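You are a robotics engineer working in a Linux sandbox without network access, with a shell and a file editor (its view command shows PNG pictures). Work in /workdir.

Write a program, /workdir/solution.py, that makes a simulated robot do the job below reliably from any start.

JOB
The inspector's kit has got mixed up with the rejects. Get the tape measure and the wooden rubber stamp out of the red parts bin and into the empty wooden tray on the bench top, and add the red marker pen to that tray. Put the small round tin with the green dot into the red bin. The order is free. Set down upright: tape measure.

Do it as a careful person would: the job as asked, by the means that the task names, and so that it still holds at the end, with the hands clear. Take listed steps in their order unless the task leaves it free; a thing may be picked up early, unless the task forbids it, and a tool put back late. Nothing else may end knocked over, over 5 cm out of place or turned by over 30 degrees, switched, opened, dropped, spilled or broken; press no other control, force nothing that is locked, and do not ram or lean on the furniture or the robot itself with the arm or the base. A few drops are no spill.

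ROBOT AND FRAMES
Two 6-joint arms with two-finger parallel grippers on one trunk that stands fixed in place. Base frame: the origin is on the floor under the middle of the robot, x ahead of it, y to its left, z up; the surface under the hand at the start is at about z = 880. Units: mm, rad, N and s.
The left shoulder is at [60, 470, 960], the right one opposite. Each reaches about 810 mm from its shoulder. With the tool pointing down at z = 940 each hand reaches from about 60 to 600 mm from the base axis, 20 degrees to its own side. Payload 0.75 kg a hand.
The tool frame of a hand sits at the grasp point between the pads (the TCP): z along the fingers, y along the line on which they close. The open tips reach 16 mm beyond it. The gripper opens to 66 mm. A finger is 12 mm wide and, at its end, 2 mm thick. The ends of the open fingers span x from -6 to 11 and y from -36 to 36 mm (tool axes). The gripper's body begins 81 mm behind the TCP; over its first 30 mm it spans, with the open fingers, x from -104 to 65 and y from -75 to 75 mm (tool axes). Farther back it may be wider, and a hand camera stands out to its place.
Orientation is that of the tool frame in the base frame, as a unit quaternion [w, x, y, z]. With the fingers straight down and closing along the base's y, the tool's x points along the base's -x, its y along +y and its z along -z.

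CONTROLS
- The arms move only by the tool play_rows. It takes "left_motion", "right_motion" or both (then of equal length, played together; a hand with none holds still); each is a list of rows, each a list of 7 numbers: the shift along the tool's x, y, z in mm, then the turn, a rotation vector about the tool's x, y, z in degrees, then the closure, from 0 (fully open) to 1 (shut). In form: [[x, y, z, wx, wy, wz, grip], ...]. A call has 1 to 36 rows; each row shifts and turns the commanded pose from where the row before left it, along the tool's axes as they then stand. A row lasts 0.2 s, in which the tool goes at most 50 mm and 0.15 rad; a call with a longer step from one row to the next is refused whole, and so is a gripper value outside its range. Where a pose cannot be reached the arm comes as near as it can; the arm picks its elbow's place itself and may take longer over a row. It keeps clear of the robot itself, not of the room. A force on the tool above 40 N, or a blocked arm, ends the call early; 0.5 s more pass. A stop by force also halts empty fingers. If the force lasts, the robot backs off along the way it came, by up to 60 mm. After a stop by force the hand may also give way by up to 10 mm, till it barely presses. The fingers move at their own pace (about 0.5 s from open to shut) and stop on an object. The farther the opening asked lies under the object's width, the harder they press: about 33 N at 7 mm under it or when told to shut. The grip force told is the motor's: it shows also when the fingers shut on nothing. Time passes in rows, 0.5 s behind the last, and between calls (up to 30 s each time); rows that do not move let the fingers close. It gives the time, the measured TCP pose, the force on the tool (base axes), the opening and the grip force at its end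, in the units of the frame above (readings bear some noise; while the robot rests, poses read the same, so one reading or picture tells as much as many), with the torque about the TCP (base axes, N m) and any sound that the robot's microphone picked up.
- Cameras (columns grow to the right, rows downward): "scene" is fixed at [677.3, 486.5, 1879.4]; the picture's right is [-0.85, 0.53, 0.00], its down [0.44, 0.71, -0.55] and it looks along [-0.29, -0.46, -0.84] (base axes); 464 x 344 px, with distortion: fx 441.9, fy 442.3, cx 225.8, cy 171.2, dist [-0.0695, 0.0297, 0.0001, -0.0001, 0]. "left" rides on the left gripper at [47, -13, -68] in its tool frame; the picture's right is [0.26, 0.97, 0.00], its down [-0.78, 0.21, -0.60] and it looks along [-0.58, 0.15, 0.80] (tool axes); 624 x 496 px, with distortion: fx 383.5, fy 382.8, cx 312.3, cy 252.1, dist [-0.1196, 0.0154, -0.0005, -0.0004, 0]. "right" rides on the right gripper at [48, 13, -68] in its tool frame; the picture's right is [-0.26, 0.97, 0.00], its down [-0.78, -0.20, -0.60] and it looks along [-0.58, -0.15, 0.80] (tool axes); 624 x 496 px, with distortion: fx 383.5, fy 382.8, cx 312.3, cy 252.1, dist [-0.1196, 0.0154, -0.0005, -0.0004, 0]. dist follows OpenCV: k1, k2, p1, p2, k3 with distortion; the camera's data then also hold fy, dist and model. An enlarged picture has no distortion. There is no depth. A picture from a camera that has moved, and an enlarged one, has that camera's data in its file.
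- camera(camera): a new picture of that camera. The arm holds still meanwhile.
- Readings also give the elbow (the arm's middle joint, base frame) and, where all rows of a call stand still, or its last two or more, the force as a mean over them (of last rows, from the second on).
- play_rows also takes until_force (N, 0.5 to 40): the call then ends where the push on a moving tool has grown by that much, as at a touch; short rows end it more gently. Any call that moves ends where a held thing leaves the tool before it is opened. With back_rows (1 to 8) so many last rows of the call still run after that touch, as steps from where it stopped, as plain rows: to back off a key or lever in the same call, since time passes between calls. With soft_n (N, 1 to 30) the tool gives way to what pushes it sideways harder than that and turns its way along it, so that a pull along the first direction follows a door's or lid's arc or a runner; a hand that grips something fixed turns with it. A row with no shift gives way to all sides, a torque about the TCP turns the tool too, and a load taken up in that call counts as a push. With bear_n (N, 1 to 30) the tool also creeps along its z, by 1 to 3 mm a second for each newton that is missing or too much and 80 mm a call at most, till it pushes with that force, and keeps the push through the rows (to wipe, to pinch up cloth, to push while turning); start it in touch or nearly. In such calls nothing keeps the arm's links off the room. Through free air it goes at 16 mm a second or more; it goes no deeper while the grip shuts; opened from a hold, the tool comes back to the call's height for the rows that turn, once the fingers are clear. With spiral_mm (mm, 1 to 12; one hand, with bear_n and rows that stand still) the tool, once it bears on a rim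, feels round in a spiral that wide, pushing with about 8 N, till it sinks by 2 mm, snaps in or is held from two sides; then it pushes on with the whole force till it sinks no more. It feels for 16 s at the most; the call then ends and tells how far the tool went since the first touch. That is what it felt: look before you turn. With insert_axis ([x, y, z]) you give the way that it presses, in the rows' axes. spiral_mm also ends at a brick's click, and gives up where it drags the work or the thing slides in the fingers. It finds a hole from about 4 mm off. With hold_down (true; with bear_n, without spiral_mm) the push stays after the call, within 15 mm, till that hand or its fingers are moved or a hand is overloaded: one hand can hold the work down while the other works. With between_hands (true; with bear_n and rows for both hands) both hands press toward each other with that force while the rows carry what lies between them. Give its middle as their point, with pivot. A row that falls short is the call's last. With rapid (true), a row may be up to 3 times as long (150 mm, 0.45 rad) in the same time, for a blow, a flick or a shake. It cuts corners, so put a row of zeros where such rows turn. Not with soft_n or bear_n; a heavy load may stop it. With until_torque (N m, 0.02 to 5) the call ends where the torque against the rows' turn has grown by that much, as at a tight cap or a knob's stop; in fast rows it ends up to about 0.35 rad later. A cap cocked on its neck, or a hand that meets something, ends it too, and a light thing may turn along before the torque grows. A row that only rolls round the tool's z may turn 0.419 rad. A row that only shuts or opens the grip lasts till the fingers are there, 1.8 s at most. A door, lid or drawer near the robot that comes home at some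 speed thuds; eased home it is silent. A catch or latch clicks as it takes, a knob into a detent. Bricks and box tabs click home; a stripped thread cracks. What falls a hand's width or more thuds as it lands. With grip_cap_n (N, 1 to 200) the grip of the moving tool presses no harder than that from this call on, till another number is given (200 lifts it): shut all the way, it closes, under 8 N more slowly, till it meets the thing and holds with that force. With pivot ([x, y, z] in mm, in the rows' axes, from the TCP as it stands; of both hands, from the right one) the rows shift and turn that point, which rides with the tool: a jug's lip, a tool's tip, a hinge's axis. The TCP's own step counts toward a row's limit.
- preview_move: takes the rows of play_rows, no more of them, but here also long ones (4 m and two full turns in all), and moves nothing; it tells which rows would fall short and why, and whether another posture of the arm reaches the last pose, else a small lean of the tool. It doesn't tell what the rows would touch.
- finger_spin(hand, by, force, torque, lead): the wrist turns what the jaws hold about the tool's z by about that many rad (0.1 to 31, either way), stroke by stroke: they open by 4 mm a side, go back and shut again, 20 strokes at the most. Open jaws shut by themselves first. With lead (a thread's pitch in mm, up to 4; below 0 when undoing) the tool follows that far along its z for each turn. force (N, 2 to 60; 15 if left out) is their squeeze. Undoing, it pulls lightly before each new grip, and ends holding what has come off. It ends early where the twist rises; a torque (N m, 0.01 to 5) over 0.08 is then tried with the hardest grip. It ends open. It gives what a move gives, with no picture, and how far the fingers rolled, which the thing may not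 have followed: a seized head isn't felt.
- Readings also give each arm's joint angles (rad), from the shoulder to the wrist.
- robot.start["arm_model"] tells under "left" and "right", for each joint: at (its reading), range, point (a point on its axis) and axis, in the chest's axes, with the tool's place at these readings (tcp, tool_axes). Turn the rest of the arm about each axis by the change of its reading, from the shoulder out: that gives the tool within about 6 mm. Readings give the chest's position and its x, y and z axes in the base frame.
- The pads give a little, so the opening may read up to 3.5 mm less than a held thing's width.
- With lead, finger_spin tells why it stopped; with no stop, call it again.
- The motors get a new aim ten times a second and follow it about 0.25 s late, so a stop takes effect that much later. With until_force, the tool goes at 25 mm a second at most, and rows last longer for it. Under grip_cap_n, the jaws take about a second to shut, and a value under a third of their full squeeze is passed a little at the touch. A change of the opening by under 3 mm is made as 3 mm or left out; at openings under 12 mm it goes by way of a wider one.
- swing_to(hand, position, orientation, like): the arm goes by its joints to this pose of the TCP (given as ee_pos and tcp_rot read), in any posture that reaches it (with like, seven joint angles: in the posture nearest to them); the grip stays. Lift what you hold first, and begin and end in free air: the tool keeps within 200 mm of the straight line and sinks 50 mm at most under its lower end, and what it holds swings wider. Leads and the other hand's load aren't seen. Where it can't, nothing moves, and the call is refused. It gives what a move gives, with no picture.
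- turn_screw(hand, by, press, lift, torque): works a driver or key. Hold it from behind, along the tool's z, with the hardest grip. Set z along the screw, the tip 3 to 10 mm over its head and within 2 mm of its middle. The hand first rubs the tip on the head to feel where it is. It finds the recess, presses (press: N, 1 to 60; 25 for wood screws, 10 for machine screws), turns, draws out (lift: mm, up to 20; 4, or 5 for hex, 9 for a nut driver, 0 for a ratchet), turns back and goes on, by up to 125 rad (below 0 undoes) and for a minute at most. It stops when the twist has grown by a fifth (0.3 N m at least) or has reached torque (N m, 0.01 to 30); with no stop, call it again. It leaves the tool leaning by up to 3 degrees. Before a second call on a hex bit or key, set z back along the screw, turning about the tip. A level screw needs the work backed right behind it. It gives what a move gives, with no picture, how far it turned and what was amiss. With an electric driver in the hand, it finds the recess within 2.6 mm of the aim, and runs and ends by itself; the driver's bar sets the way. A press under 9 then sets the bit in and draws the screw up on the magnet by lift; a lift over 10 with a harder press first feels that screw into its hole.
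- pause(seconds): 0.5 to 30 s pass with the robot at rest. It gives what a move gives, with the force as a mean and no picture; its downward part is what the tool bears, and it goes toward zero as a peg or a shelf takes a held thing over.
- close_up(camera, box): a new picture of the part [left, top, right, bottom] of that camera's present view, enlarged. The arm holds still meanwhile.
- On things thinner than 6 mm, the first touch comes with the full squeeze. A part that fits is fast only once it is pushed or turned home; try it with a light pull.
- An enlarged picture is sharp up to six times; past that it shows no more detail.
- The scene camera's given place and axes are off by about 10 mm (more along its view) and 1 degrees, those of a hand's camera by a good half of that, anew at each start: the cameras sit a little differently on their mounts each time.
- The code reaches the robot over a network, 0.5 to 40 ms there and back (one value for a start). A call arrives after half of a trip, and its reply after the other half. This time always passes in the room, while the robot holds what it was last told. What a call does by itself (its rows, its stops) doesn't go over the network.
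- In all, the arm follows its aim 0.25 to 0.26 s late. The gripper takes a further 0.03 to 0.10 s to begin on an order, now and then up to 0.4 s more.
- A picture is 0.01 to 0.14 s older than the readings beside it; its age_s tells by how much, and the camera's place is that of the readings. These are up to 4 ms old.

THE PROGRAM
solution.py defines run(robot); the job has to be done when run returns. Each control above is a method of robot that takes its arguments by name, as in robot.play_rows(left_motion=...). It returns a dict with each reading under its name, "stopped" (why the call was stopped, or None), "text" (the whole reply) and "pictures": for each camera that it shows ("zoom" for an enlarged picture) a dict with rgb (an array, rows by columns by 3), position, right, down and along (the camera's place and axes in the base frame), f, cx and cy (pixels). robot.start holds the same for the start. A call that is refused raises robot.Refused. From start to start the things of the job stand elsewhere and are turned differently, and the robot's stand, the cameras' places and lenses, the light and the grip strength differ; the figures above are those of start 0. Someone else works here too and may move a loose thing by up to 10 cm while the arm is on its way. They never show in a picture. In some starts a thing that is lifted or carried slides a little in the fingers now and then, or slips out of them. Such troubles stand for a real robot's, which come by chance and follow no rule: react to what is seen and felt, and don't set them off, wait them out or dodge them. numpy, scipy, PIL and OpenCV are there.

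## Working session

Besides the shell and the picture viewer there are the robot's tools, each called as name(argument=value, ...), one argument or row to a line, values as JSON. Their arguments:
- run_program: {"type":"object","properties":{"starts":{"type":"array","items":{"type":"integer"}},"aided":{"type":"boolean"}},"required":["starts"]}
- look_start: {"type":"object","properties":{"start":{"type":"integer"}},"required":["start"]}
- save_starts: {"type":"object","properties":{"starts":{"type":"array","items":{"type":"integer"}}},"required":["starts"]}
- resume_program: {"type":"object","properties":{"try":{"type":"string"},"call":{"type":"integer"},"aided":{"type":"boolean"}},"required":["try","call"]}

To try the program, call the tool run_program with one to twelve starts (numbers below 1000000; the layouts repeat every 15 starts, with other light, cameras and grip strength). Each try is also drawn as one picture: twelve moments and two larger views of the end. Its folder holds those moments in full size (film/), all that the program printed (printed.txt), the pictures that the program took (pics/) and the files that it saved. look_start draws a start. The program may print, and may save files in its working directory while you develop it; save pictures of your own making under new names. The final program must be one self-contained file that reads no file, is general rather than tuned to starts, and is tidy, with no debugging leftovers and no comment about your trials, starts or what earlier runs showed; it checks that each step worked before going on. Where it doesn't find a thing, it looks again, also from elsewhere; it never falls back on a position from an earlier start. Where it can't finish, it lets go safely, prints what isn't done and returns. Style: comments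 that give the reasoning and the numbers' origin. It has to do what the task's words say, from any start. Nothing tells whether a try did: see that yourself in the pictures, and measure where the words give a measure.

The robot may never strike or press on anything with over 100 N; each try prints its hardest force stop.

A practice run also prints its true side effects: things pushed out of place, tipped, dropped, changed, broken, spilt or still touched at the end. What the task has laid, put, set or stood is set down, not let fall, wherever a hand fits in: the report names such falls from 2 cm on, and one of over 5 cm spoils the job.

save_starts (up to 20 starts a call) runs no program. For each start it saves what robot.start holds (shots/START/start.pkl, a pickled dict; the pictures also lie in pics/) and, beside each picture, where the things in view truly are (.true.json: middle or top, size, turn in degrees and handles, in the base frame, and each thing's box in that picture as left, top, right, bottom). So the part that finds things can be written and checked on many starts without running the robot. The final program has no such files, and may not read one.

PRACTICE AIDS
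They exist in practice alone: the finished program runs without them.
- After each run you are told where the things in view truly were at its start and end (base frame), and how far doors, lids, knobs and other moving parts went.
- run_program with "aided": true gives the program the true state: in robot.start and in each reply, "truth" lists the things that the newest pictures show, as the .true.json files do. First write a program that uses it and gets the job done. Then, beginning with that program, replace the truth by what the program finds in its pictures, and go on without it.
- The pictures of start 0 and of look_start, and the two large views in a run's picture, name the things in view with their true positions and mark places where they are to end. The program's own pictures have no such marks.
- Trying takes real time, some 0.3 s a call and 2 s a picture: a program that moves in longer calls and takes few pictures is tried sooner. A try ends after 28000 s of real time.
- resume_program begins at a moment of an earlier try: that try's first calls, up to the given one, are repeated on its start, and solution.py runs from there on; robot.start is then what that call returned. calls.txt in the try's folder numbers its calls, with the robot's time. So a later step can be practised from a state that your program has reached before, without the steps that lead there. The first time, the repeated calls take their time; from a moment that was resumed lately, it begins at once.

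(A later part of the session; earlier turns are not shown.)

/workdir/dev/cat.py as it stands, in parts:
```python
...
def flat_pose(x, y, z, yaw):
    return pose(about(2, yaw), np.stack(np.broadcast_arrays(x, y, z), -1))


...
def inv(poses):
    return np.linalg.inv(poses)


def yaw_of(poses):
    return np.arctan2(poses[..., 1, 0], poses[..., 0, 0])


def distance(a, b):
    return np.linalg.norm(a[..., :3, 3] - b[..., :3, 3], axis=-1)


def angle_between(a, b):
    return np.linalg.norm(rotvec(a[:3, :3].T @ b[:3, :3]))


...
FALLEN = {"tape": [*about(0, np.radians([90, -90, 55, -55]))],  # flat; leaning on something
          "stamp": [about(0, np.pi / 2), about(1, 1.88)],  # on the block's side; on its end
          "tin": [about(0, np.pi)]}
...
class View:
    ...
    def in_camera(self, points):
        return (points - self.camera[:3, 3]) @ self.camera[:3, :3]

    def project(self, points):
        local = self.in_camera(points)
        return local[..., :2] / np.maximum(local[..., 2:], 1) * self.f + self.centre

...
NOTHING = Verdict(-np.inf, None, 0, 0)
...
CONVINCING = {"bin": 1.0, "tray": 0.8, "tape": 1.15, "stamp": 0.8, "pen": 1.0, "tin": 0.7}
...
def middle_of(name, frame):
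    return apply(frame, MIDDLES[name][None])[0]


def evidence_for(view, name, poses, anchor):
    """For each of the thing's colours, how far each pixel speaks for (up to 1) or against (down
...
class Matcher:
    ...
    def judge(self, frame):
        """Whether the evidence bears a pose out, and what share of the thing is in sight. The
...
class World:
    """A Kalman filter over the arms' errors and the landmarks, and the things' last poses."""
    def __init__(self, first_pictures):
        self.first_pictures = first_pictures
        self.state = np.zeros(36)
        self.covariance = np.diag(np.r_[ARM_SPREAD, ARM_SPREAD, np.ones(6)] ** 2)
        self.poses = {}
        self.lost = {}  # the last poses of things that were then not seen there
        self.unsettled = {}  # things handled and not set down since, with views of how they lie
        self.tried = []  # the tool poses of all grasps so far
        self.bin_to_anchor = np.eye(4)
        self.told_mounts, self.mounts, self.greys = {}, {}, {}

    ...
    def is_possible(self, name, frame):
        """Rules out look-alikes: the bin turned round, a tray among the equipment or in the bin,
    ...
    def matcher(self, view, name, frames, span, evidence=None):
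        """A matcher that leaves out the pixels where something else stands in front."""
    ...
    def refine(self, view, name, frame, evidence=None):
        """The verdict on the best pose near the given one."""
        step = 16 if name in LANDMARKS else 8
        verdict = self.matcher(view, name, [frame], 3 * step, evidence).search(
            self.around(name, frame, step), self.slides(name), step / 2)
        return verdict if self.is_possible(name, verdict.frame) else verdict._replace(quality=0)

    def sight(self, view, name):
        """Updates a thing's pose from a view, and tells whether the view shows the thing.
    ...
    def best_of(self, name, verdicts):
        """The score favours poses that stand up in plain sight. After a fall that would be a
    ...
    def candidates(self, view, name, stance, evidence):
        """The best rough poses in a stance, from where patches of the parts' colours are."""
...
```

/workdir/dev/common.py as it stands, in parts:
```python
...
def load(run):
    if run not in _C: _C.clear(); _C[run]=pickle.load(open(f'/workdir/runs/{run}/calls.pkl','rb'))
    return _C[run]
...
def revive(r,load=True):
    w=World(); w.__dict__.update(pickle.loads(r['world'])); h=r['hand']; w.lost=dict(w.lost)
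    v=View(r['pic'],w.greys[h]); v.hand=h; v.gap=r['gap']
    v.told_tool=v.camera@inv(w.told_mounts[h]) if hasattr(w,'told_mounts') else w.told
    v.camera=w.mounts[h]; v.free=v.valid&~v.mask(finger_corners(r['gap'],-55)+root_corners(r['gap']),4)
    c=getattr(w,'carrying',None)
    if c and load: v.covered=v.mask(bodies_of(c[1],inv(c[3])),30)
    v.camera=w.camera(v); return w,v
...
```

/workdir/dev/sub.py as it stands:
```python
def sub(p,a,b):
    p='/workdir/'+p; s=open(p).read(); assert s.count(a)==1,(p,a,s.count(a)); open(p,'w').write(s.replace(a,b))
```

```bash
cd /workdir && sed -E 's/ +/ /g' runs/051_start332/trace.txt | grep -E "TRUTH tape|sight tape|missing tape|===|SETBACK|look left" | sed -E 's/ n=[0-9]+ med=.*//' | cut -c1-130 | head -130
```

```text
[1] TRUTH tape [347.0, 130.0, 900.0] -50.0 90 884.0
[7] look left [ 280.3 136.8 1138.5] yaw0 lean4 side-1 gap 65.7
[10] look left [ 321.2 428.6 1150.2] yaw-69 lean3 side-3 gap 65.7
[12] missing tape
[16] look left [ 394.7 168.9 1132.2] yaw-6 lean-2 side-1 gap 65.7
[16] sight tape [367.6 129.5 917.5] 132 tilt 0 q2.06 s0.84 FOUND q2.14
[16] === PICK tape left cost 96 z49 spot [357. -34. 889.]
[19] look left [372.3 123.3 998.9] yaw-48 lean-15 side0 gap 65.7
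[19] sight tape [351.6 123.1 901.5] -47 tilt 90 q1.74 s0.96 FOUND q2.25
[19] SETBACK home_in the tape measure lies otherwise than planned for
[19] === PICK stamp left cost 5 z46 spot [359. -26.6 889. ]
[23] look left [474.3 113.3 995.6] yaw-177 lean-9 side-0 gap 65.7
[25] look left [458.2 112.7 995.4] yaw176 lean-10 side-0 gap 65.7
[29] TRUTH tape [347.0, 129.0, 901.0] -50.0 91 884.0
[30] TRUTH tape [347.0, 129.0, 901.0] -50.0 90 884.0
[31] TRUTH tape [347.0, 130.0, 900.0] -50.0 90 884.0
[32] look left [460.9 110.6 947.3] yaw178 lean-11 side1 gap 49.8
[33] TRUTH tape [347.0, 129.0, 900.0] -50.0 90 884.0
[34] TRUTH tape [346.0, 131.0, 900.0] -50.0 90 884.0
[34] === PUT left
[42] look left [375. -19.9 987. ] yaw94 lean-10 side-0 gap 23.9
[46] look left [355. -9.8 991.9] yaw91 lean-10 side-0 gap 23.9
[61] look left [ 354.8 -16.7 1015.1] yaw93 lean-10 side-1 gap 65.7
[64] look left [ 370.4 74.2 1132. ] yaw91 lean-9 side-7 gap 65.7
[64] sight tape [365.5 133.5 917.5] -82 tilt 0 q2.16 s0.85 FOUND q1.59
[66] look left [ 386.8 215.7 1134.7] yaw-90 lean-1 side-1 gap 65.7
[77] look left [ 275.9 150.4 1134.6] yaw-0 lean-0 side0 gap 65.7
[77] sight tape [356.4 132.8 917.5] -57 tilt 0 q1.77 s0.67 FOUND q1.75
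[79] look left [ 333.1 52.9 1136.5] yaw90 lean-8 side-6 gap 65.7
[79] sight tape [351.8 125.2 916.3] -49 tilt 55 q1.82 s0.96 FOUND q2.16
[79] === PICK tape left cost 25 z40 spot [408.4 137.2 897.1]
[83] look left [357.6 124.3 994.3] yaw-0 lean0 side-0 gap 0.0
[83] sight tape [351. 130.4 901.5] -52 tilt 90 q1.77 s0.71 FOUND q1.91
[83] SETBACK home_in the tape measure lies otherwise than planned for
[86] === PICK tape left cost 48 z29 spot [455. 301.5 897.5]
[89] look left [345.7 146.5 969.1] yaw112 lean20 side0 gap 66.1
[89] SETBACK home_in the tape measure is not where it was
[92] look left [ 293.3 166.8 1134.1] yaw-0 lean0 side0 gap 66.1
[92] sight tape [350.2 128.4 916.3] 132 tilt 55 q1.87 s0.86 FOUND q2.15
[92] === PICK tape left cost 21 z40 spot [406.5 146.9 897.1]
[96] look left [349.5 127.9 993.3] yaw180 lean5 side-0 gap 0.0
[96] sight tape [350.7 136.2 901.5] 122 tilt 90 q1.80 s0.92 FOUND q1.84
[96] SETBACK home_in the tape measure lies otherwise than planned for
[99] === PICK tape left cost 60 z34 spot [427.1 148. 901.5]
[104] look left [351.2 138.2 981.6] yaw90 lean-0 side0 gap 0.0
[104] sight tape [354. 127.8 901.5] 129 tilt 90 q2.22 s0.87 FOUND q2.38
[107] look left [355.2 131. 980.5] yaw97 lean-0 side0 gap 0.0
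[107] sight tape [354.2 127.4 901.5] 132 tilt 90 q2.24 s0.87 FOUND q2.22
[110] === DRAG
[111] TRUTH tape [384.0, 131.0, 900.0] -58.0 90 884.0
[117] look left [ 298.6 169.4 1134.1] yaw0 lean0 side-0 gap 66.1
[117] sight tape [390.5 125.7 901.5] -55 tilt 90 q1.61 s0.91 FOUND q1.76
[117] === PICK tape left cost 20 z29 spot [458.6 300.9 897.5]
[120] look left [383.4 143.2 971.8] yaw108 lean15 side0 gap 66.1
[120] sight tape [396.3 130. 901.5] -56 tilt 90 q1.86 s0.55 FOUND q1.60
[122] look left [390.5 146.6 969.4] yaw107 lean15 side-0 gap 66.1
[122] sight tape [396.2 131.3 901.5] -65 tilt 90 q2.01 s0.58 FOUND q1.97
[124] look left [395.6 148.3 967. ] yaw98 lean15 side0 gap 66.1
[124] sight tape [396.2 130.4 901.5] -74 tilt 90 q1.86 s0.60 FOUND q1.87
[130] TRUTH tape [385.0, 130.0, 900.0] -57.0 90 884.0
[131] TRUTH tape [386.0, 129.0, 900.0] -57.0 90 884.0
[132] look left [395.6 148.4 912.8] yaw89 lean15 side0 gap 66.1
[132] sight tape [393.3 125.7 901.5] -53 tilt 90 q1.41 s0.86 FOUND q1.43
[132] SETBACK pick the tape measure is not between the fingers
[132] === PICK tape left cost 19 z29 spot [458. 301.4 897.5]
[133] TRUTH tape [387.0, 128.0, 900.0] -57.0 90 884.0
[136] look left [388.7 142.5 969.1] yaw111 lean15 side-0 gap 66.1
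[136] sight tape [398.8 129.3 901.5] -69 tilt 90 q1.77 s0.58 FOUND q1.83
[139] look left [398.1 146.8 968.3] yaw94 lean15 side-0 gap 66.1
[139] sight tape [399.1 126.3 901.5] -58 tilt 90 q1.98 s0.57 FOUND q1.79
[141] look left [395.2 144.3 969. ] yaw104 lean15 side0 gap 66.1
[141] sight tape [399.9 126.1 901.5] -50 tilt 90 q1.94 s0.59 FOUND q1.81
[149] TRUTH tape [388.0, 127.0, 900.0] -56.0 90 884.0
[151] look left [392.2 142. 911.9] yaw113 lean15 side-0 gap 66.1
[151] sight tape [401.9 126.8 901.5] 111 tilt 90 q1.50 s0.84 FOUND q2.01
[151] SETBACK pick the tape measure is not between the fingers
[151] === PICK tape left cost 20 z29 spot [459.4 301.5 897.5]
[152] TRUTH tape [389.0, 127.0, 900.0] -55.0 90 884.0
[155] look left [400.6 144.8 967. ] yaw94 lean15 side-0 gap 66.1
[155] sight tape [399.7 125.5 901.5] 119 tilt 90 q2.00 s0.62 FOUND q1.97
[157] look left [394.6 143. 969.5] yaw101 lean15 side0 gap 66.1
[157] sight tape [400.2 127.2 901.5] 114 tilt 90 q1.92 s0.60 FOUND q1.79
[161] TRUTH tape [390.0, 125.0, 900.0] -54.0 90 884.0
[162] TRUTH tape [391.0, 125.0, 900.0] -53.0 90 884.0
[163] look left [397.6 144.7 912.5] yaw97 lean15 side0 gap 66.1
[163] sight tape [402.7 123. 901.5] 142 tilt 90 q1.54 s0.84 FOUND q1.57
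[163] SETBACK pick the tape measure is not between the fingers
[163] === PICK tape left cost 42 z47 spot [459.8 301.6 897.5]
[164] TRUTH tape [391.0, 124.0, 900.0] -53.0 90 884.0
[169] look left [392.6 110.1 968.6] yaw-128 lean10 side0 gap 66.1
[169] sight tape [393.8 133.4 901.5] 135 tilt 90 q2.22 s0.59 FOUND q1.76
[169] SETBACK home_in the tape measure lies otherwise than planned for
[169] === PICK tape left cost 40 z33 spot [465.6 151. 901.5]
[174] look left [396.7 138.3 979. ] yaw75 lean-0 side-0 gap 0.0
[174] sight tape [400.8 122.7 901.5] -50 tilt 90 q1.84 s0.94 FOUND q2.19
[174] SETBACK home_in the tape measure lies otherwise than planned for
[180] look left [ 424.8 223.6 1135.3] yaw-90 lean0 side-0 gap 66.1
[180] sight tape [399.6 126. 901.5] -56 tilt 90 q2.02 s0.81 FOUND q2.04
[180] === PICK tape left cost 37 z29 spot [469.5 302.7 897.5]
[184] look left [394.6 141.7 968.2] yaw107 lean15 side0 gap 66.1
[184] sight tape [401.8 133.8 901.5] -93 tilt 90 q1.81 s0.58 FOUND q1.50
[184] SETBACK home_in the tape measure lies otherwise than planned for
[184] === PICK tape left cost 32 z33 spot [453.3 120. 901.5]
[188] look left [402.6 138.6 979.5] yaw75 lean-0 side-0 gap 0.0
[188] sight tape [400.1 122.9 901.5] -52 tilt 90 q1.46 s0.95 FOUND q1.97
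[188] SETBACK home_in the tape measure lies otherwise than planned for
[191] === PICK tape left cost 22 z34 spot [456.4 143.6 901.5]
[195] look left [401.8 118.4 977.6] yaw-75 lean-5 side-0 gap 0.0
[195] sight tape [398. 131. 917.5] 122 tilt 0 q1.70 s0.93 FOUND q1.85
[195] SETBACK home_in the tape measure lies otherwise than planned for
[198] === PICK tape left cost 23 z35 spot [392.9 271. 880. ]
[202] look left [400.5 126.4 983.3] yaw-59 lean-10 side0 gap 66.1
[202] sight tape [390.9 125.3 901.5] -51 tilt 90 q1.44 s1.00 FOUND q1.88
[202] SETBACK home_in the tape measure lies otherwise than planned for
[202] === PICK tape left cost 78 z29 spot [470.4 303.4 897.5]
[206] look left [385.2 142.6 970.5] yaw112 lean15 side0 gap 66.1
[206] sight tape [404.2 129.5 917.5] -99 tilt 0 q1.75 s0.45 FOUND q1.44
[206] SETBACK home_in the tape measure lies otherwise than planned for
[209] look left [ 348. 142. 1133.3] yaw-0 lean-0 side-0 gap 66.1
[209] sight tape [398. 127.5 917.5] 115 tilt 0 q1.66 s1.00 FOUND q1.73
[214] sight tape [388.4 121.2 917.5] 105 tilt 0 q1.62 s0.56 
[214] === END
```

```bash
cd /workdir && python3 - <<'E'
import cv2,numpy as np
ns=[16,19,64,79,83,89,104,117,120,124,132,151,169,184,195,209]
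ims=[cv2.resize(cv2.imread(f'runs/051_start332/ov/{n:04d}.jpg'),(468,372),interpolation=cv2.INTER_AREA) for n in ns]
cv2.imwrite('viz/sheet.png',np.vstack([np.hstack(ims[k:k+4]) for k in range(0,16,4)]))
E
grep -E "look left|TRUTH bin" runs/051_start332/trace.txt | sed -E 's/ +/ /g' | grep -E "^\[(1|16|117|120|132|209)\]" | cut -c1-170; sed -n '/^class View/,/def at_height/p' solution.py | head -90
```

```text
[1] TRUTH bin [419.0, 120.0, 942.0] -90.0 0 880.0
[16] look left [ 394.7 168.9 1132.2] yaw-6 lean-2 side-1 gap 65.7 n=1 med=0.00 bin [440.7 119.8] 3 tray [417. -70.4] -11
[117] look left [ 298.6 169.4 1134.1] yaw0 lean0 side-0 gap 66.1 n=1 med=0.00 bin [430.6 119.9] 2 tray [391.9 -69.5] 166
[120] look left [383.4 143.2 971.8] yaw108 lean15 side0 gap 66.1 n=1 med=0.00 bin [428.9 120.6] 1 tray [389.7 -68.5] 166
[132] look left [395.6 148.4 912.8] yaw89 lean15 side0 gap 66.1 n=1 med=0.00 bin [429.1 120.6] 1 tray [389.8 -68.3] 166
[209] look left [ 348. 142. 1133.3] yaw-0 lean-0 side-0 gap 66.1 n=1 med=0.00 bin [428.2 122.6] 2 tray [390.9 -68.1] 165
class View:
    """One picture, undistorted and white-balanced, with its camera's pose and colour maps."""

    def __init__(self, picture, grey=None):
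        axes = np.stack([picture["right"], picture["down"], picture["along"]], 1)
        self.camera = pose(Rotation.from_matrix(axes).as_matrix(), picture["position"])
        self.f, self.centre = picture["f"], np.array([picture["cx"], picture["cy"]], float)
        rgb = picture["rgb"]
        height, width = rgb.shape[:2]
        self.valid = np.ones((height, width), bool)
        if picture.get("dist") is not None:
            border = int(0.07 * width)  # room for the corners that the lens has pulled in
            lens = np.array([[self.f, 0, self.centre[0]],
                             [0, picture["fy"], self.centre[1]], [0, 0, 1]])
            self.centre += border
            ideal = np.array([[self.f, 0, self.centre[0]], [0, self.f, self.centre[1]], [0, 0, 1]])
            x, y = cv2.initUndistortRectifyMap(
                lens, np.array(picture["dist"], float), None, ideal,
                (width + 2 * border, height + 2 * border), cv2.CV_32FC1)
            rgb = cv2.remap(rgb, x, y, cv2.INTER_LINEAR, borderMode=cv2.BORDER_REPLICATE)
            self.valid = (x > 1) & (y > 1) & (x < width - 2) & (y < height - 2)
        self.free = self.valid  # pixels that the hand's own fingers do not cover
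        self.covered = np.zeros_like(self.valid)  # pixels that the hand's load may cover
        rgb = cv2.GaussianBlur(rgb.astype(np.float32), (0, 0), 0.8)
        self.grey = self.bench_grey(rgb) if grey is None else grey
        gain = 140 / self.grey
        self.rgb = np.minimum(rgb * gain, 250 * gain.min()).astype(np.float32)  # glare stays white
        self.maps = self.colour_maps()
        self.to_edge = self.edge_distance()

    def bench_grey(self, rgb):
        """The colour of the grey bench, which is the brighter half of what has little colour."""
        pixels = rgb[self.valid][::7]
        tint = np.linalg.norm(np.diff(np.log(pixels + 4), axis=1), axis=1)
        pixels = pixels[(tint < 0.25) & (pixels[:, 1] > 50)]
        return np.median(pixels[pixels[:, 1] >= np.percentile(pixels[:, 1], 40)], axis=0)

    def colour_maps(self):
        """How much each pixel is of each colour, 0 to 1. The hand's shadow takes up to two thirds
        of the light, so hues are ratios of channels, and darkness comes in grades. The limits lie
        between the values measured on the things and on their grounds."""
        log = np.log(self.rgb + 3)
        rg, gb = log[..., 0] - log[..., 1], log[..., 1] - log[..., 2]
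        value = self.rgb.max(2)
        lit = ramp(value, 12, 24)
        wood = ramp(gb, 0.12, 0.3) * ramp(rg, 0.04, 0.13) * ramp(gb - 0.6 * rg, -0.03, 0.1) * lit
        pale_green = ramp(self.rgb[..., 1] - self.rgb[..., 0], 6, 15)  # under the glare of metal
        return {
            "red": ramp(rg - 0.9 * np.maximum(gb, 0), 0.08, 0.35) * lit,
            "wood": wood,
            "blue": (ramp(-gb, 0.15, 0.35) * ramp(rg + gb, 0.45, 0.2)
                     * ramp(self.rgb[..., 2], 18, 30)),
            "green": np.maximum(ramp(-rg, 0.05, 0.15), pale_green) * ramp(gb, -0.02, 0.05) * lit,
            "plain": np.minimum(ramp(np.hypot(rg, gb), 0.45, 0.25), 1 - wood),
            "dark": ramp(value, 115, 25),
            "warm": ramp(cv2.GaussianBlur(rg + gb, (0, 0), 2), 0.012, 0.028),  # bare tin
        }

    def edge_distance(self):
        """Pixels to the nearest sharp edge. Things have such edges, shadows have none; the
        scale of brightness is one on which the grain is about even."""
        level = cv2.GaussianBlur(400 * np.log(self.rgb / 35 + 1), (0, 0), 1)
        slopes = [cv2.Sobel(level, cv2.CV_32F, k, 1 - k).astype(np.int16) for k in (1, 0)]
        return cv2.distanceTransform(~cv2.Canny(*slopes, 55, 85, L2gradient=True), cv2.DIST_L2, 3)

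    def in_camera(self, points):
        return (points - self.camera[:3, 3]) @ self.camera[:3, :3]

    def project(self, points):
        local = self.in_camera(points)
        return local[..., :2] / np.maximum(local[..., 2:], 1) * self.f + self.centre

    def at_height(self, pixel, z):
```

View /workdir/viz/sheet.png

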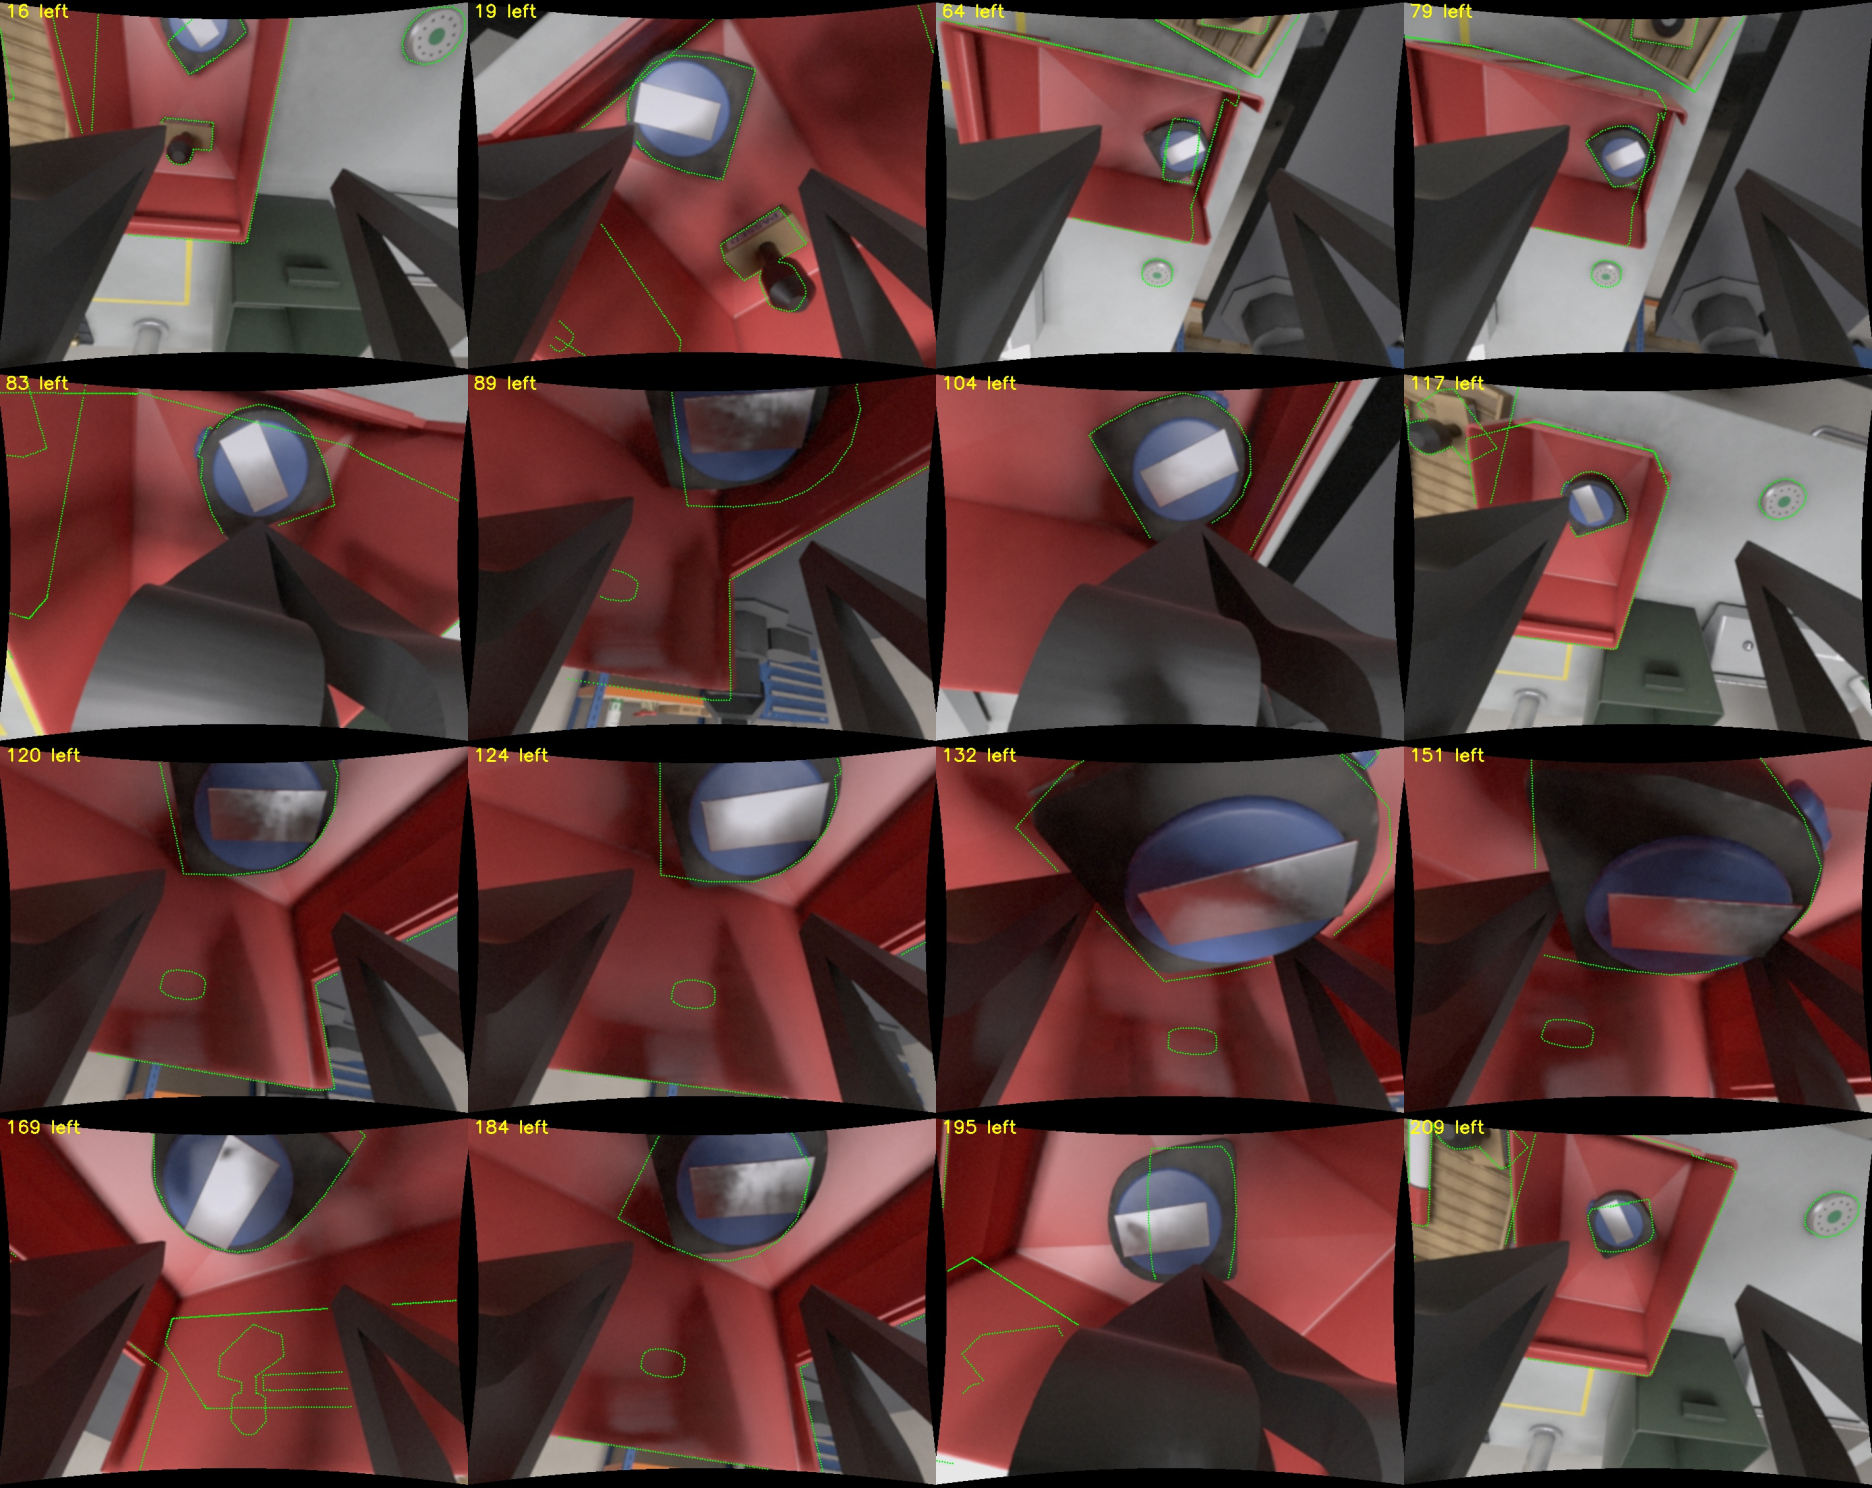

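```bash
cd /workdir && cat dev/t70.py | head -40; sed -n 20,60p dev/common.py; for d in runs/*/; do if [ -f $d/trace.txt ]; then n=$(grep -E "TRUTH tape" $d/trace.txt | grep -v held-model | awk '{ if ($(NF-1)+0>20) c++ } END {print c+0}'); [ $n -gt 0 ] && echo -n "$(basename $d):$n "; fi; done
```

```text
from common import *
import cat, sys
from multiprocessing import Pool
def cases(run):
    C=pickle.load(open(f'/workdir/runs/{run}/calls.pkl','rb')); out=[]
    for i,(k,kw,r) in enumerate(C):
        if k!='world': continue
        n,h,gap,st=kw[0]; d=pickle.loads(st); reply=C[i-1][2]
        t=[t for t in reply.get('truth',[]) if 'tape' in t['name'] and 'centre' in t]
        if not t or d.get('carrying') or 'bin' not in d['poses'] or 'tray' not in d['poses'] or 'told_mounts' not in d: continue
        t=t[0]
        if t['tilt']>20 or 'tape' in d.get('unsettled',()): out.append(dict(run=run,n=n,hand=h,gap=gap,world=st,pic=reply['pictures'][h],t=t))
    return out
def job(r):
    w,v=revive(r); t=r['t']; w.unsettled={'tape'}; w.poses.pop('tape',None); w.lost['tape']=np.eye(4); s=f"{r['run']} {r['n']:3d} camz {v.camera[2,3]:.0f} true {np.round(t['centre'])} tilt {t['tilt']:3d}"
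    px=v.project(np.array([t['centre']],float))[0]
    if not(20<px[0]<600 and 20<px[1]<470): return None
    full=cat.FALLEN['tape']
    for st in (full[:2],full):
        cat.FALLEN['tape']=st; vd=w.find(v,'tape')
        s+=' | none' if vd.frame is None else f" | tilt {np.degrees(np.arccos(vd.frame[2,2].clip(-1,1))):3.0f} q{vd.quality:.2f} err {np.linalg.norm(middle_of('tape',vd.frame)-t['centre']):3.0f}"
    cat.FALLEN['tape']=full
    return s
if __name__=='__main__':
    R=[c for run in sys.argv[1:] for c in cases(run)]; print(len(R))
    with Pool(2) as p:
        for s in p.imap(job,R):
            if s: print(s,flush=True)
    for t in r['truth']:
        if name in t['name'] and key in t: return t
np.set_printoptions(suppress=True,linewidth=200,precision=2)
_C={}
def load(run):
    if run not in _C: _C.clear(); _C[run]=pickle.load(open(f'/workdir/runs/{run}/calls.pkl','rb'))
    return _C[run]
def looks(run): return [kw[0][0] for k,kw,r in load(run) if k=='world']
def replay(run,n):
    """world and view just after look n"""
    C=load(run)
    for i,(k,kw,r) in enumerate(C):
        if k=='world' and kw[0][0]==n:
            _,h,gap,st=kw[0]; w=World.__new__(World); w.__dict__=pickle.loads(st); w.notes=[]; reply=C[i-1][2]
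            v=View(reply['pictures'][h],w.greys[h]); v.hand=h; v.gap=gap; v.camera=w.mounts[h]; v.free=v.valid&~v.mask(finger_corners(gap,-55),4); v.camera=w.camera(v); v.reply=reply
            return w,v
def ev_img(v,e):
    a=list(e.values()); a=(a+a)[:2]
    return (np.dstack([a[1],a[0],a[0]])*v.free[...,None]*127+127).astype(np.uint8)

def records(pattern='*'):
    for f in sorted(glob.glob(f'/workdir/ds/{pattern}.pkl')): yield from pickle.load(open(f,'rb'))
def record(run,n): return [r for r in records(run) if r['n']==n][0]
def revive(r,load=True):
    w=World(); w.__dict__.update(pickle.loads(r['world'])); h=r['hand']; w.lost=dict(w.lost)
    v=View(r['pic'],w.greys[h]); v.hand=h; v.gap=r['gap']
    v.told_tool=v.camera@inv(w.told_mounts[h]) if hasattr(w,'told_mounts') else w.told
    v.camera=w.mounts[h]; v.free=v.valid&~v.mask(finger_corners(r['gap'],-55)+root_corners(r['gap']),4)
    c=getattr(w,'carrying',None)
    if c and load: v.covered=v.mask(bodies_of(c[1],inv(c[3])),30)
    v.camera=w.camera(v); return w,v
def true_frame(w,name,t):
    c,yaw,tilt,fz=t
    if tilt>8 and name!='pen': return None
    f=flat_pose(c[0],c[1],880.,np.radians(yaw+90*(name in LANDMARKS))); f=w.resting(name,f)
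    return f if abs(middle_of(name,f)[2]-c[2])<5 else None
012_start16:1 020_start16:2 021_start16:7 022_start16:1 023_start16:6 024_start16:13 025_start16:6 027_start224:1 032_start227:2 033_start227:14 034_start227:5 037_start244:21 040_start300:5 041_start300:10 042_start244:4 043_start300:8 044_start300:8 045_start230:2 045_start242:2 045_start248:2 046_start230:3 047_start230:9 051_start332:15 
```

```bash
cd /workdir && cat > dev/t82.py <<'E'
"""Tracks the unsettled tape through recorded looks, as World.sight would."""
from common import *
import cat, sys, os
from multiprocessing import Pool
RUNS='021_start16 023_start16 024_start16 025_start16 032_start227 033_start227 034_start227 037_start244 040_start300 041_start300 042_start244 043_start300 044_start300 045_start230 045_start242 045_start245 045_start246 045_start247 045_start248 046_start230 047_start230 051_start332'.split()+os.environ.get('MORE','').split()
def cases(run):
    f=f'/workdir/dev/seq_{run}.pkl'
    if os.path.exists(f): return pickle.load(open(f,'rb'))
    C=pickle.load(open(f'/workdir/runs/{run}/calls.pkl','rb')); out=[]
    for i,(k,kw,r) in enumerate(C):
        if k!='world': continue
        n,h,gap,st=kw[0]; reply=C[i-1][2]
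        try: d=pickle.loads(st)
        except Exception: continue
        t=d.get('truth',{}).get('tape')
        if not t or d.get('carrying') or 'bin' not in d['poses'] or 'tray' not in d['poses'] or 'told_mounts' not in d: continue
        if t[2]>20 or 'tape' in d.get('unsettled',()): out.append(dict(run=run,n=n,hand=h,gap=gap,world=st,pic=reply['pictures'][h],t=t,truth=d['truth']))
    pickle.dump(out,open(f,'wb')); return out
def wrap(a,m=180): return (a+m/2)%m-m/2
def job(run):
    out=[]; last=None; rel=None; views=[]; t0=time.process_time()
    for r in cases(run):
        w,v=revive(r); c,yaw,tilt,_=r['t']
        if not hasattr(w,'bin_to_anchor'): w.bin_to_anchor=np.eye(4)
        if last is None or np.linalg.norm(np.subtract(c,last[0]))>6 or abs(wrap(yaw-last[1],360))>10 or abs(tilt-last[2])>10: rel=None; views=[]
        last=r['t']; w.poses.pop('tape',None); w.lost.pop('tape',None); w.unsettled={'tape':views}
        if rel is None: w.lost['tape']=flat_pose(*c[:2],880,0)
        else: w.poses['tape']=w.poses['bin']@rel
        before=w.poses.get('tape'); seen=w.sight(v,'tape'); f=w.poses.get('tape'); rel=None if f is None else inv(w.poses['bin'])@f
        px=v.project(np.array([c],float))[0]; vis=20<px[0]<690 and 20<px[1]<560
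        if f is None: out.append((run,r['n'],'none',vis,tilt,0,0,False)); continue
        if not seen: continue
        off=w.poses['bin'][:2,3]-r['truth']['bin'][0][:2] if 'bin' in r['truth'] else np.zeros(2)
        m=middle_of('tape',f); e=min(np.linalg.norm(m[:2]-c[:2]-off*k) for k in(0,.5,1)); et=np.degrees(np.arccos(f[2,2].clip(-1,1)))
        jump=before is not None and (distance(before,f)>20 or angle_between(before,f)>.35)
        out.append((run,r['n'],'ok' if abs(et-tilt)<20 else f'as{et:.0f}',vis,tilt,e,abs(wrap(np.degrees(yaw_of(f))-yaw)),jump))
    return out,time.process_time()-t0
def report(verbose=True):
    with Pool(2) as p: R=p.map(job,RUNS,1)
    A=[x for o,t in R for x in o]; ok=[x for x in A if x[2]=='ok']
    if verbose:
        for o,t in R:
            if o: print(o[0][0],' '.join(f"{x[1]}:"+(x[2]+('' if x[3] else '-') if x[2]!='ok' else f"{x[5]:.0f}/{x[6]:.0f}")+'!'*int(x[7]) for x in o))
    print(f"n {len(A)} wrong stance {sum(x[2][0]=='a' for x in A)} missed {sum(x[2]=='none' and x[3] for x in A)} jumps {sum(x[7] for x in A)} pos>8 {sum(x[5]>8 for x in ok)} mean {np.mean([x[5] for x in ok]):.1f} yaw>10 {sum(x[6]>10 for x in ok)} mean {np.mean([x[6] for x in ok]):.1f} cpu {sum(t for o,t in R):.0f}s",flush=True)
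if __name__=='__main__': report()
E
cd dev && time python3 t82.py
```

```text
Still running in the background as job /tmp/bash_jobs.1000/c0abcbe9a24d (pid 16774).
```

```bash
uptime; ps aux --sort=-%cpu | head -5 | cut -c1-150; free -g | head -2; ls -la /workdir/dev/seq_* | wc -l; cat /tmp/bash_jobs.1000/c0abcbe9a24d/std*
```

```text
 05:16:00 up 15:11,  0 users,  load average: 2.74, 2.47, 1.56
USER       PID %CPU %MEM    VSZ   RSS TTY      STAT START   TIME COMMAND
root         1  0.4  0.3  67732 14972 ?        S<Ll Dec25   4:08 /process_api --firecracker-init --addr 0.0.0.0:2024 --max-ws-buffer-size 32768 --bloc
               total        used        free      shared  buff/cache   available
Mem:               3           0           2           0           0           3
11
```

```bash
ls -la /workdir/dev/seq_* | awk '{print $5,$9}' | tr '\n' ' '; cat /tmp/bash_jobs.1000/c0abcbe9a24d/std*
```

```text
6599136 /workdir/dev/seq_021_start16.pkl 6600102 /workdir/dev/seq_023_start16.pkl 10371700 /workdir/dev/seq_024_start16.pkl 10374281 /workdir/dev/seq_025_start16.pkl 17915787 /workdir/dev/seq_032_start227.pkl 23579994 /workdir/dev/seq_033_start227.pkl 13201066 /workdir/dev/seq_034_start227.pkl 28335902 /workdir/dev/seq_037_start244.pkl 22641613 /workdir/dev/seq_040_start300.pkl 16981052 /workdir/dev/seq_041_start300.pkl 9429214 /workdir/dev/seq_042_start244.pkl 116037748 /workdir/dev/seq_043_start300.pkl 12263490 /workdir/dev/seq_044_start300.pkl 29295274 /workdir/dev/seq_045_start230.pkl 2830484 /workdir/dev/seq_045_start242.pkl 16981876 /workdir/dev/seq_045_start245.pkl 2830484 /workdir/dev/seq_045_start246.pkl 2830004 /workdir/dev/seq_045_start247.pkl 12269404 /workdir/dev/seq_045_start248.pkl 36838491 /workdir/dev/seq_046_start230.pkl 
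```

```bash
kill -- -$(cat /tmp/bash_jobs.1000/c0abcbe9a24d/pid); cd /workdir && PYTHONPATH=dev python3 - <<'E'
from sub import sub
sub('dev/t82.py','''        w,v=revive(r); c,yaw,tilt,_=r['t']
''','''        c,yaw,tilt,_=r['t']
        if c[2]<870: continue
        w,v=revive(r); px=v.project(np.array([c],float))[0]
        if not(-40<px[0]<750 and -60<px[1]<620 and v.in_camera(np.array(c,float))[2]>20): continue
        count+=1
        if count>(12 if run in('043_start300','046_start230') else 99): break
        def cand(view,name,stance,evidence,w=w,n=r['n']):
            key=(n,stance.round(2).tobytes())
            if key not in cache: cache[key]=[World.refine(w,view,name,f,evidence).frame for f in World.candidates(w,view,name,stance,evidence)]
            return cache[key]
        def find(view,name,w=w):
            evidence,verdicts=evidence_for(view,name,w.poses,w.anchor),[NOTHING]
            for k,stance in enumerate([np.eye(3)]+FALLEN[name]):
                for frame in cand(view,name,stance,evidence):
                    vd=w.matcher(view,name,[frame],24,evidence).judge(frame)
                    if vd.share>.6 and w.is_possible(name,frame): verdicts.append(vd._replace(score=vd.score-.15*(k>0)))
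            best=w.best_of(name,verdicts)
            return best if best.quality>CONVINCING[name] else NOTHING
        w.find=find
''')
sub('dev/t82.py','''t0=time.process_time()
''','''t0=time.process_time(); count=0
    cf=f'/workdir/dev/cand_{run}.pkl'; cache=pickle.load(open(cf,'rb')) if os.path.exists(cf) else {}
''')
sub('dev/t82.py','''    return out,time.process_time()-t0
''','''    pickle.dump(cache,open(cf,'wb')); print(run,count,end='; ',flush=True,file=sys.stderr)
    return out,time.process_time()-t0
''')
E
cd dev && time python3 t82.py
```

```text
Still running in the background as job /tmp/bash_jobs.1000/fd2967b711a2 (pid 17171).021_start16 7; 023_start16 7; 024_start16 11; 025_start16 11; 032_start227 18; 034_start227 14; 033_start227 25; 
```

```bash
cat /tmp/bash_jobs.1000/fd2967b711a2/std*; cd /workdir; grep -n "slides(\|YAWS\|Verdict\|NOTHING =\|PLAUSIBLE" src/*.py
```

```text
021_start16 7; 023_start16 7; 024_start16 11; 025_start16 11; 032_start227 18; 034_start227 14; 033_start227 25; 040_start300 17; 037_start244 30; 042_start244 9; 041_start300 17; 043_start300 7; 044_start300 12; 045_start242 3; 045_start245 13; 045_start230 22; 045_start246 3; 045_start247 3; 045_start248 9; src/35_find.py:3:Verdict = namedtuple("Verdict", "score frame quality share")
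src/35_find.py:4:NOTHING = Verdict(-np.inf, None, 0, 0)
src/35_find.py:6:PLAUSIBLE = 0.5
src/35_find.py:9:YAWS = {"bin": range(-60, 61, 30), "tray": range(0, 180, 30), "tin": [0]}
src/35_find.py:157:        return Verdict(self.score(frame), frame, quality, share)
src/40_world.py:165:        nearby = matcher.search([known], self.slides(name), 24, 6)
src/40_world.py:231:    def slides(self, name):
src/40_world.py:245:        for move in self.slides(name):
src/40_world.py:253:            self.around(name, frame, step), self.slides(name), step / 2)
src/40_world.py:265:            if verdict.quality < PLAUSIBLE or verdict.share < 0.25:
src/40_world.py:295:        turns = pose(about(2, np.radians(YAWS.get(name, range(0, 360, 30)))) @ stance)
src/40_world.py:310:                    frames, self.slides(name), step, step / 2))
```

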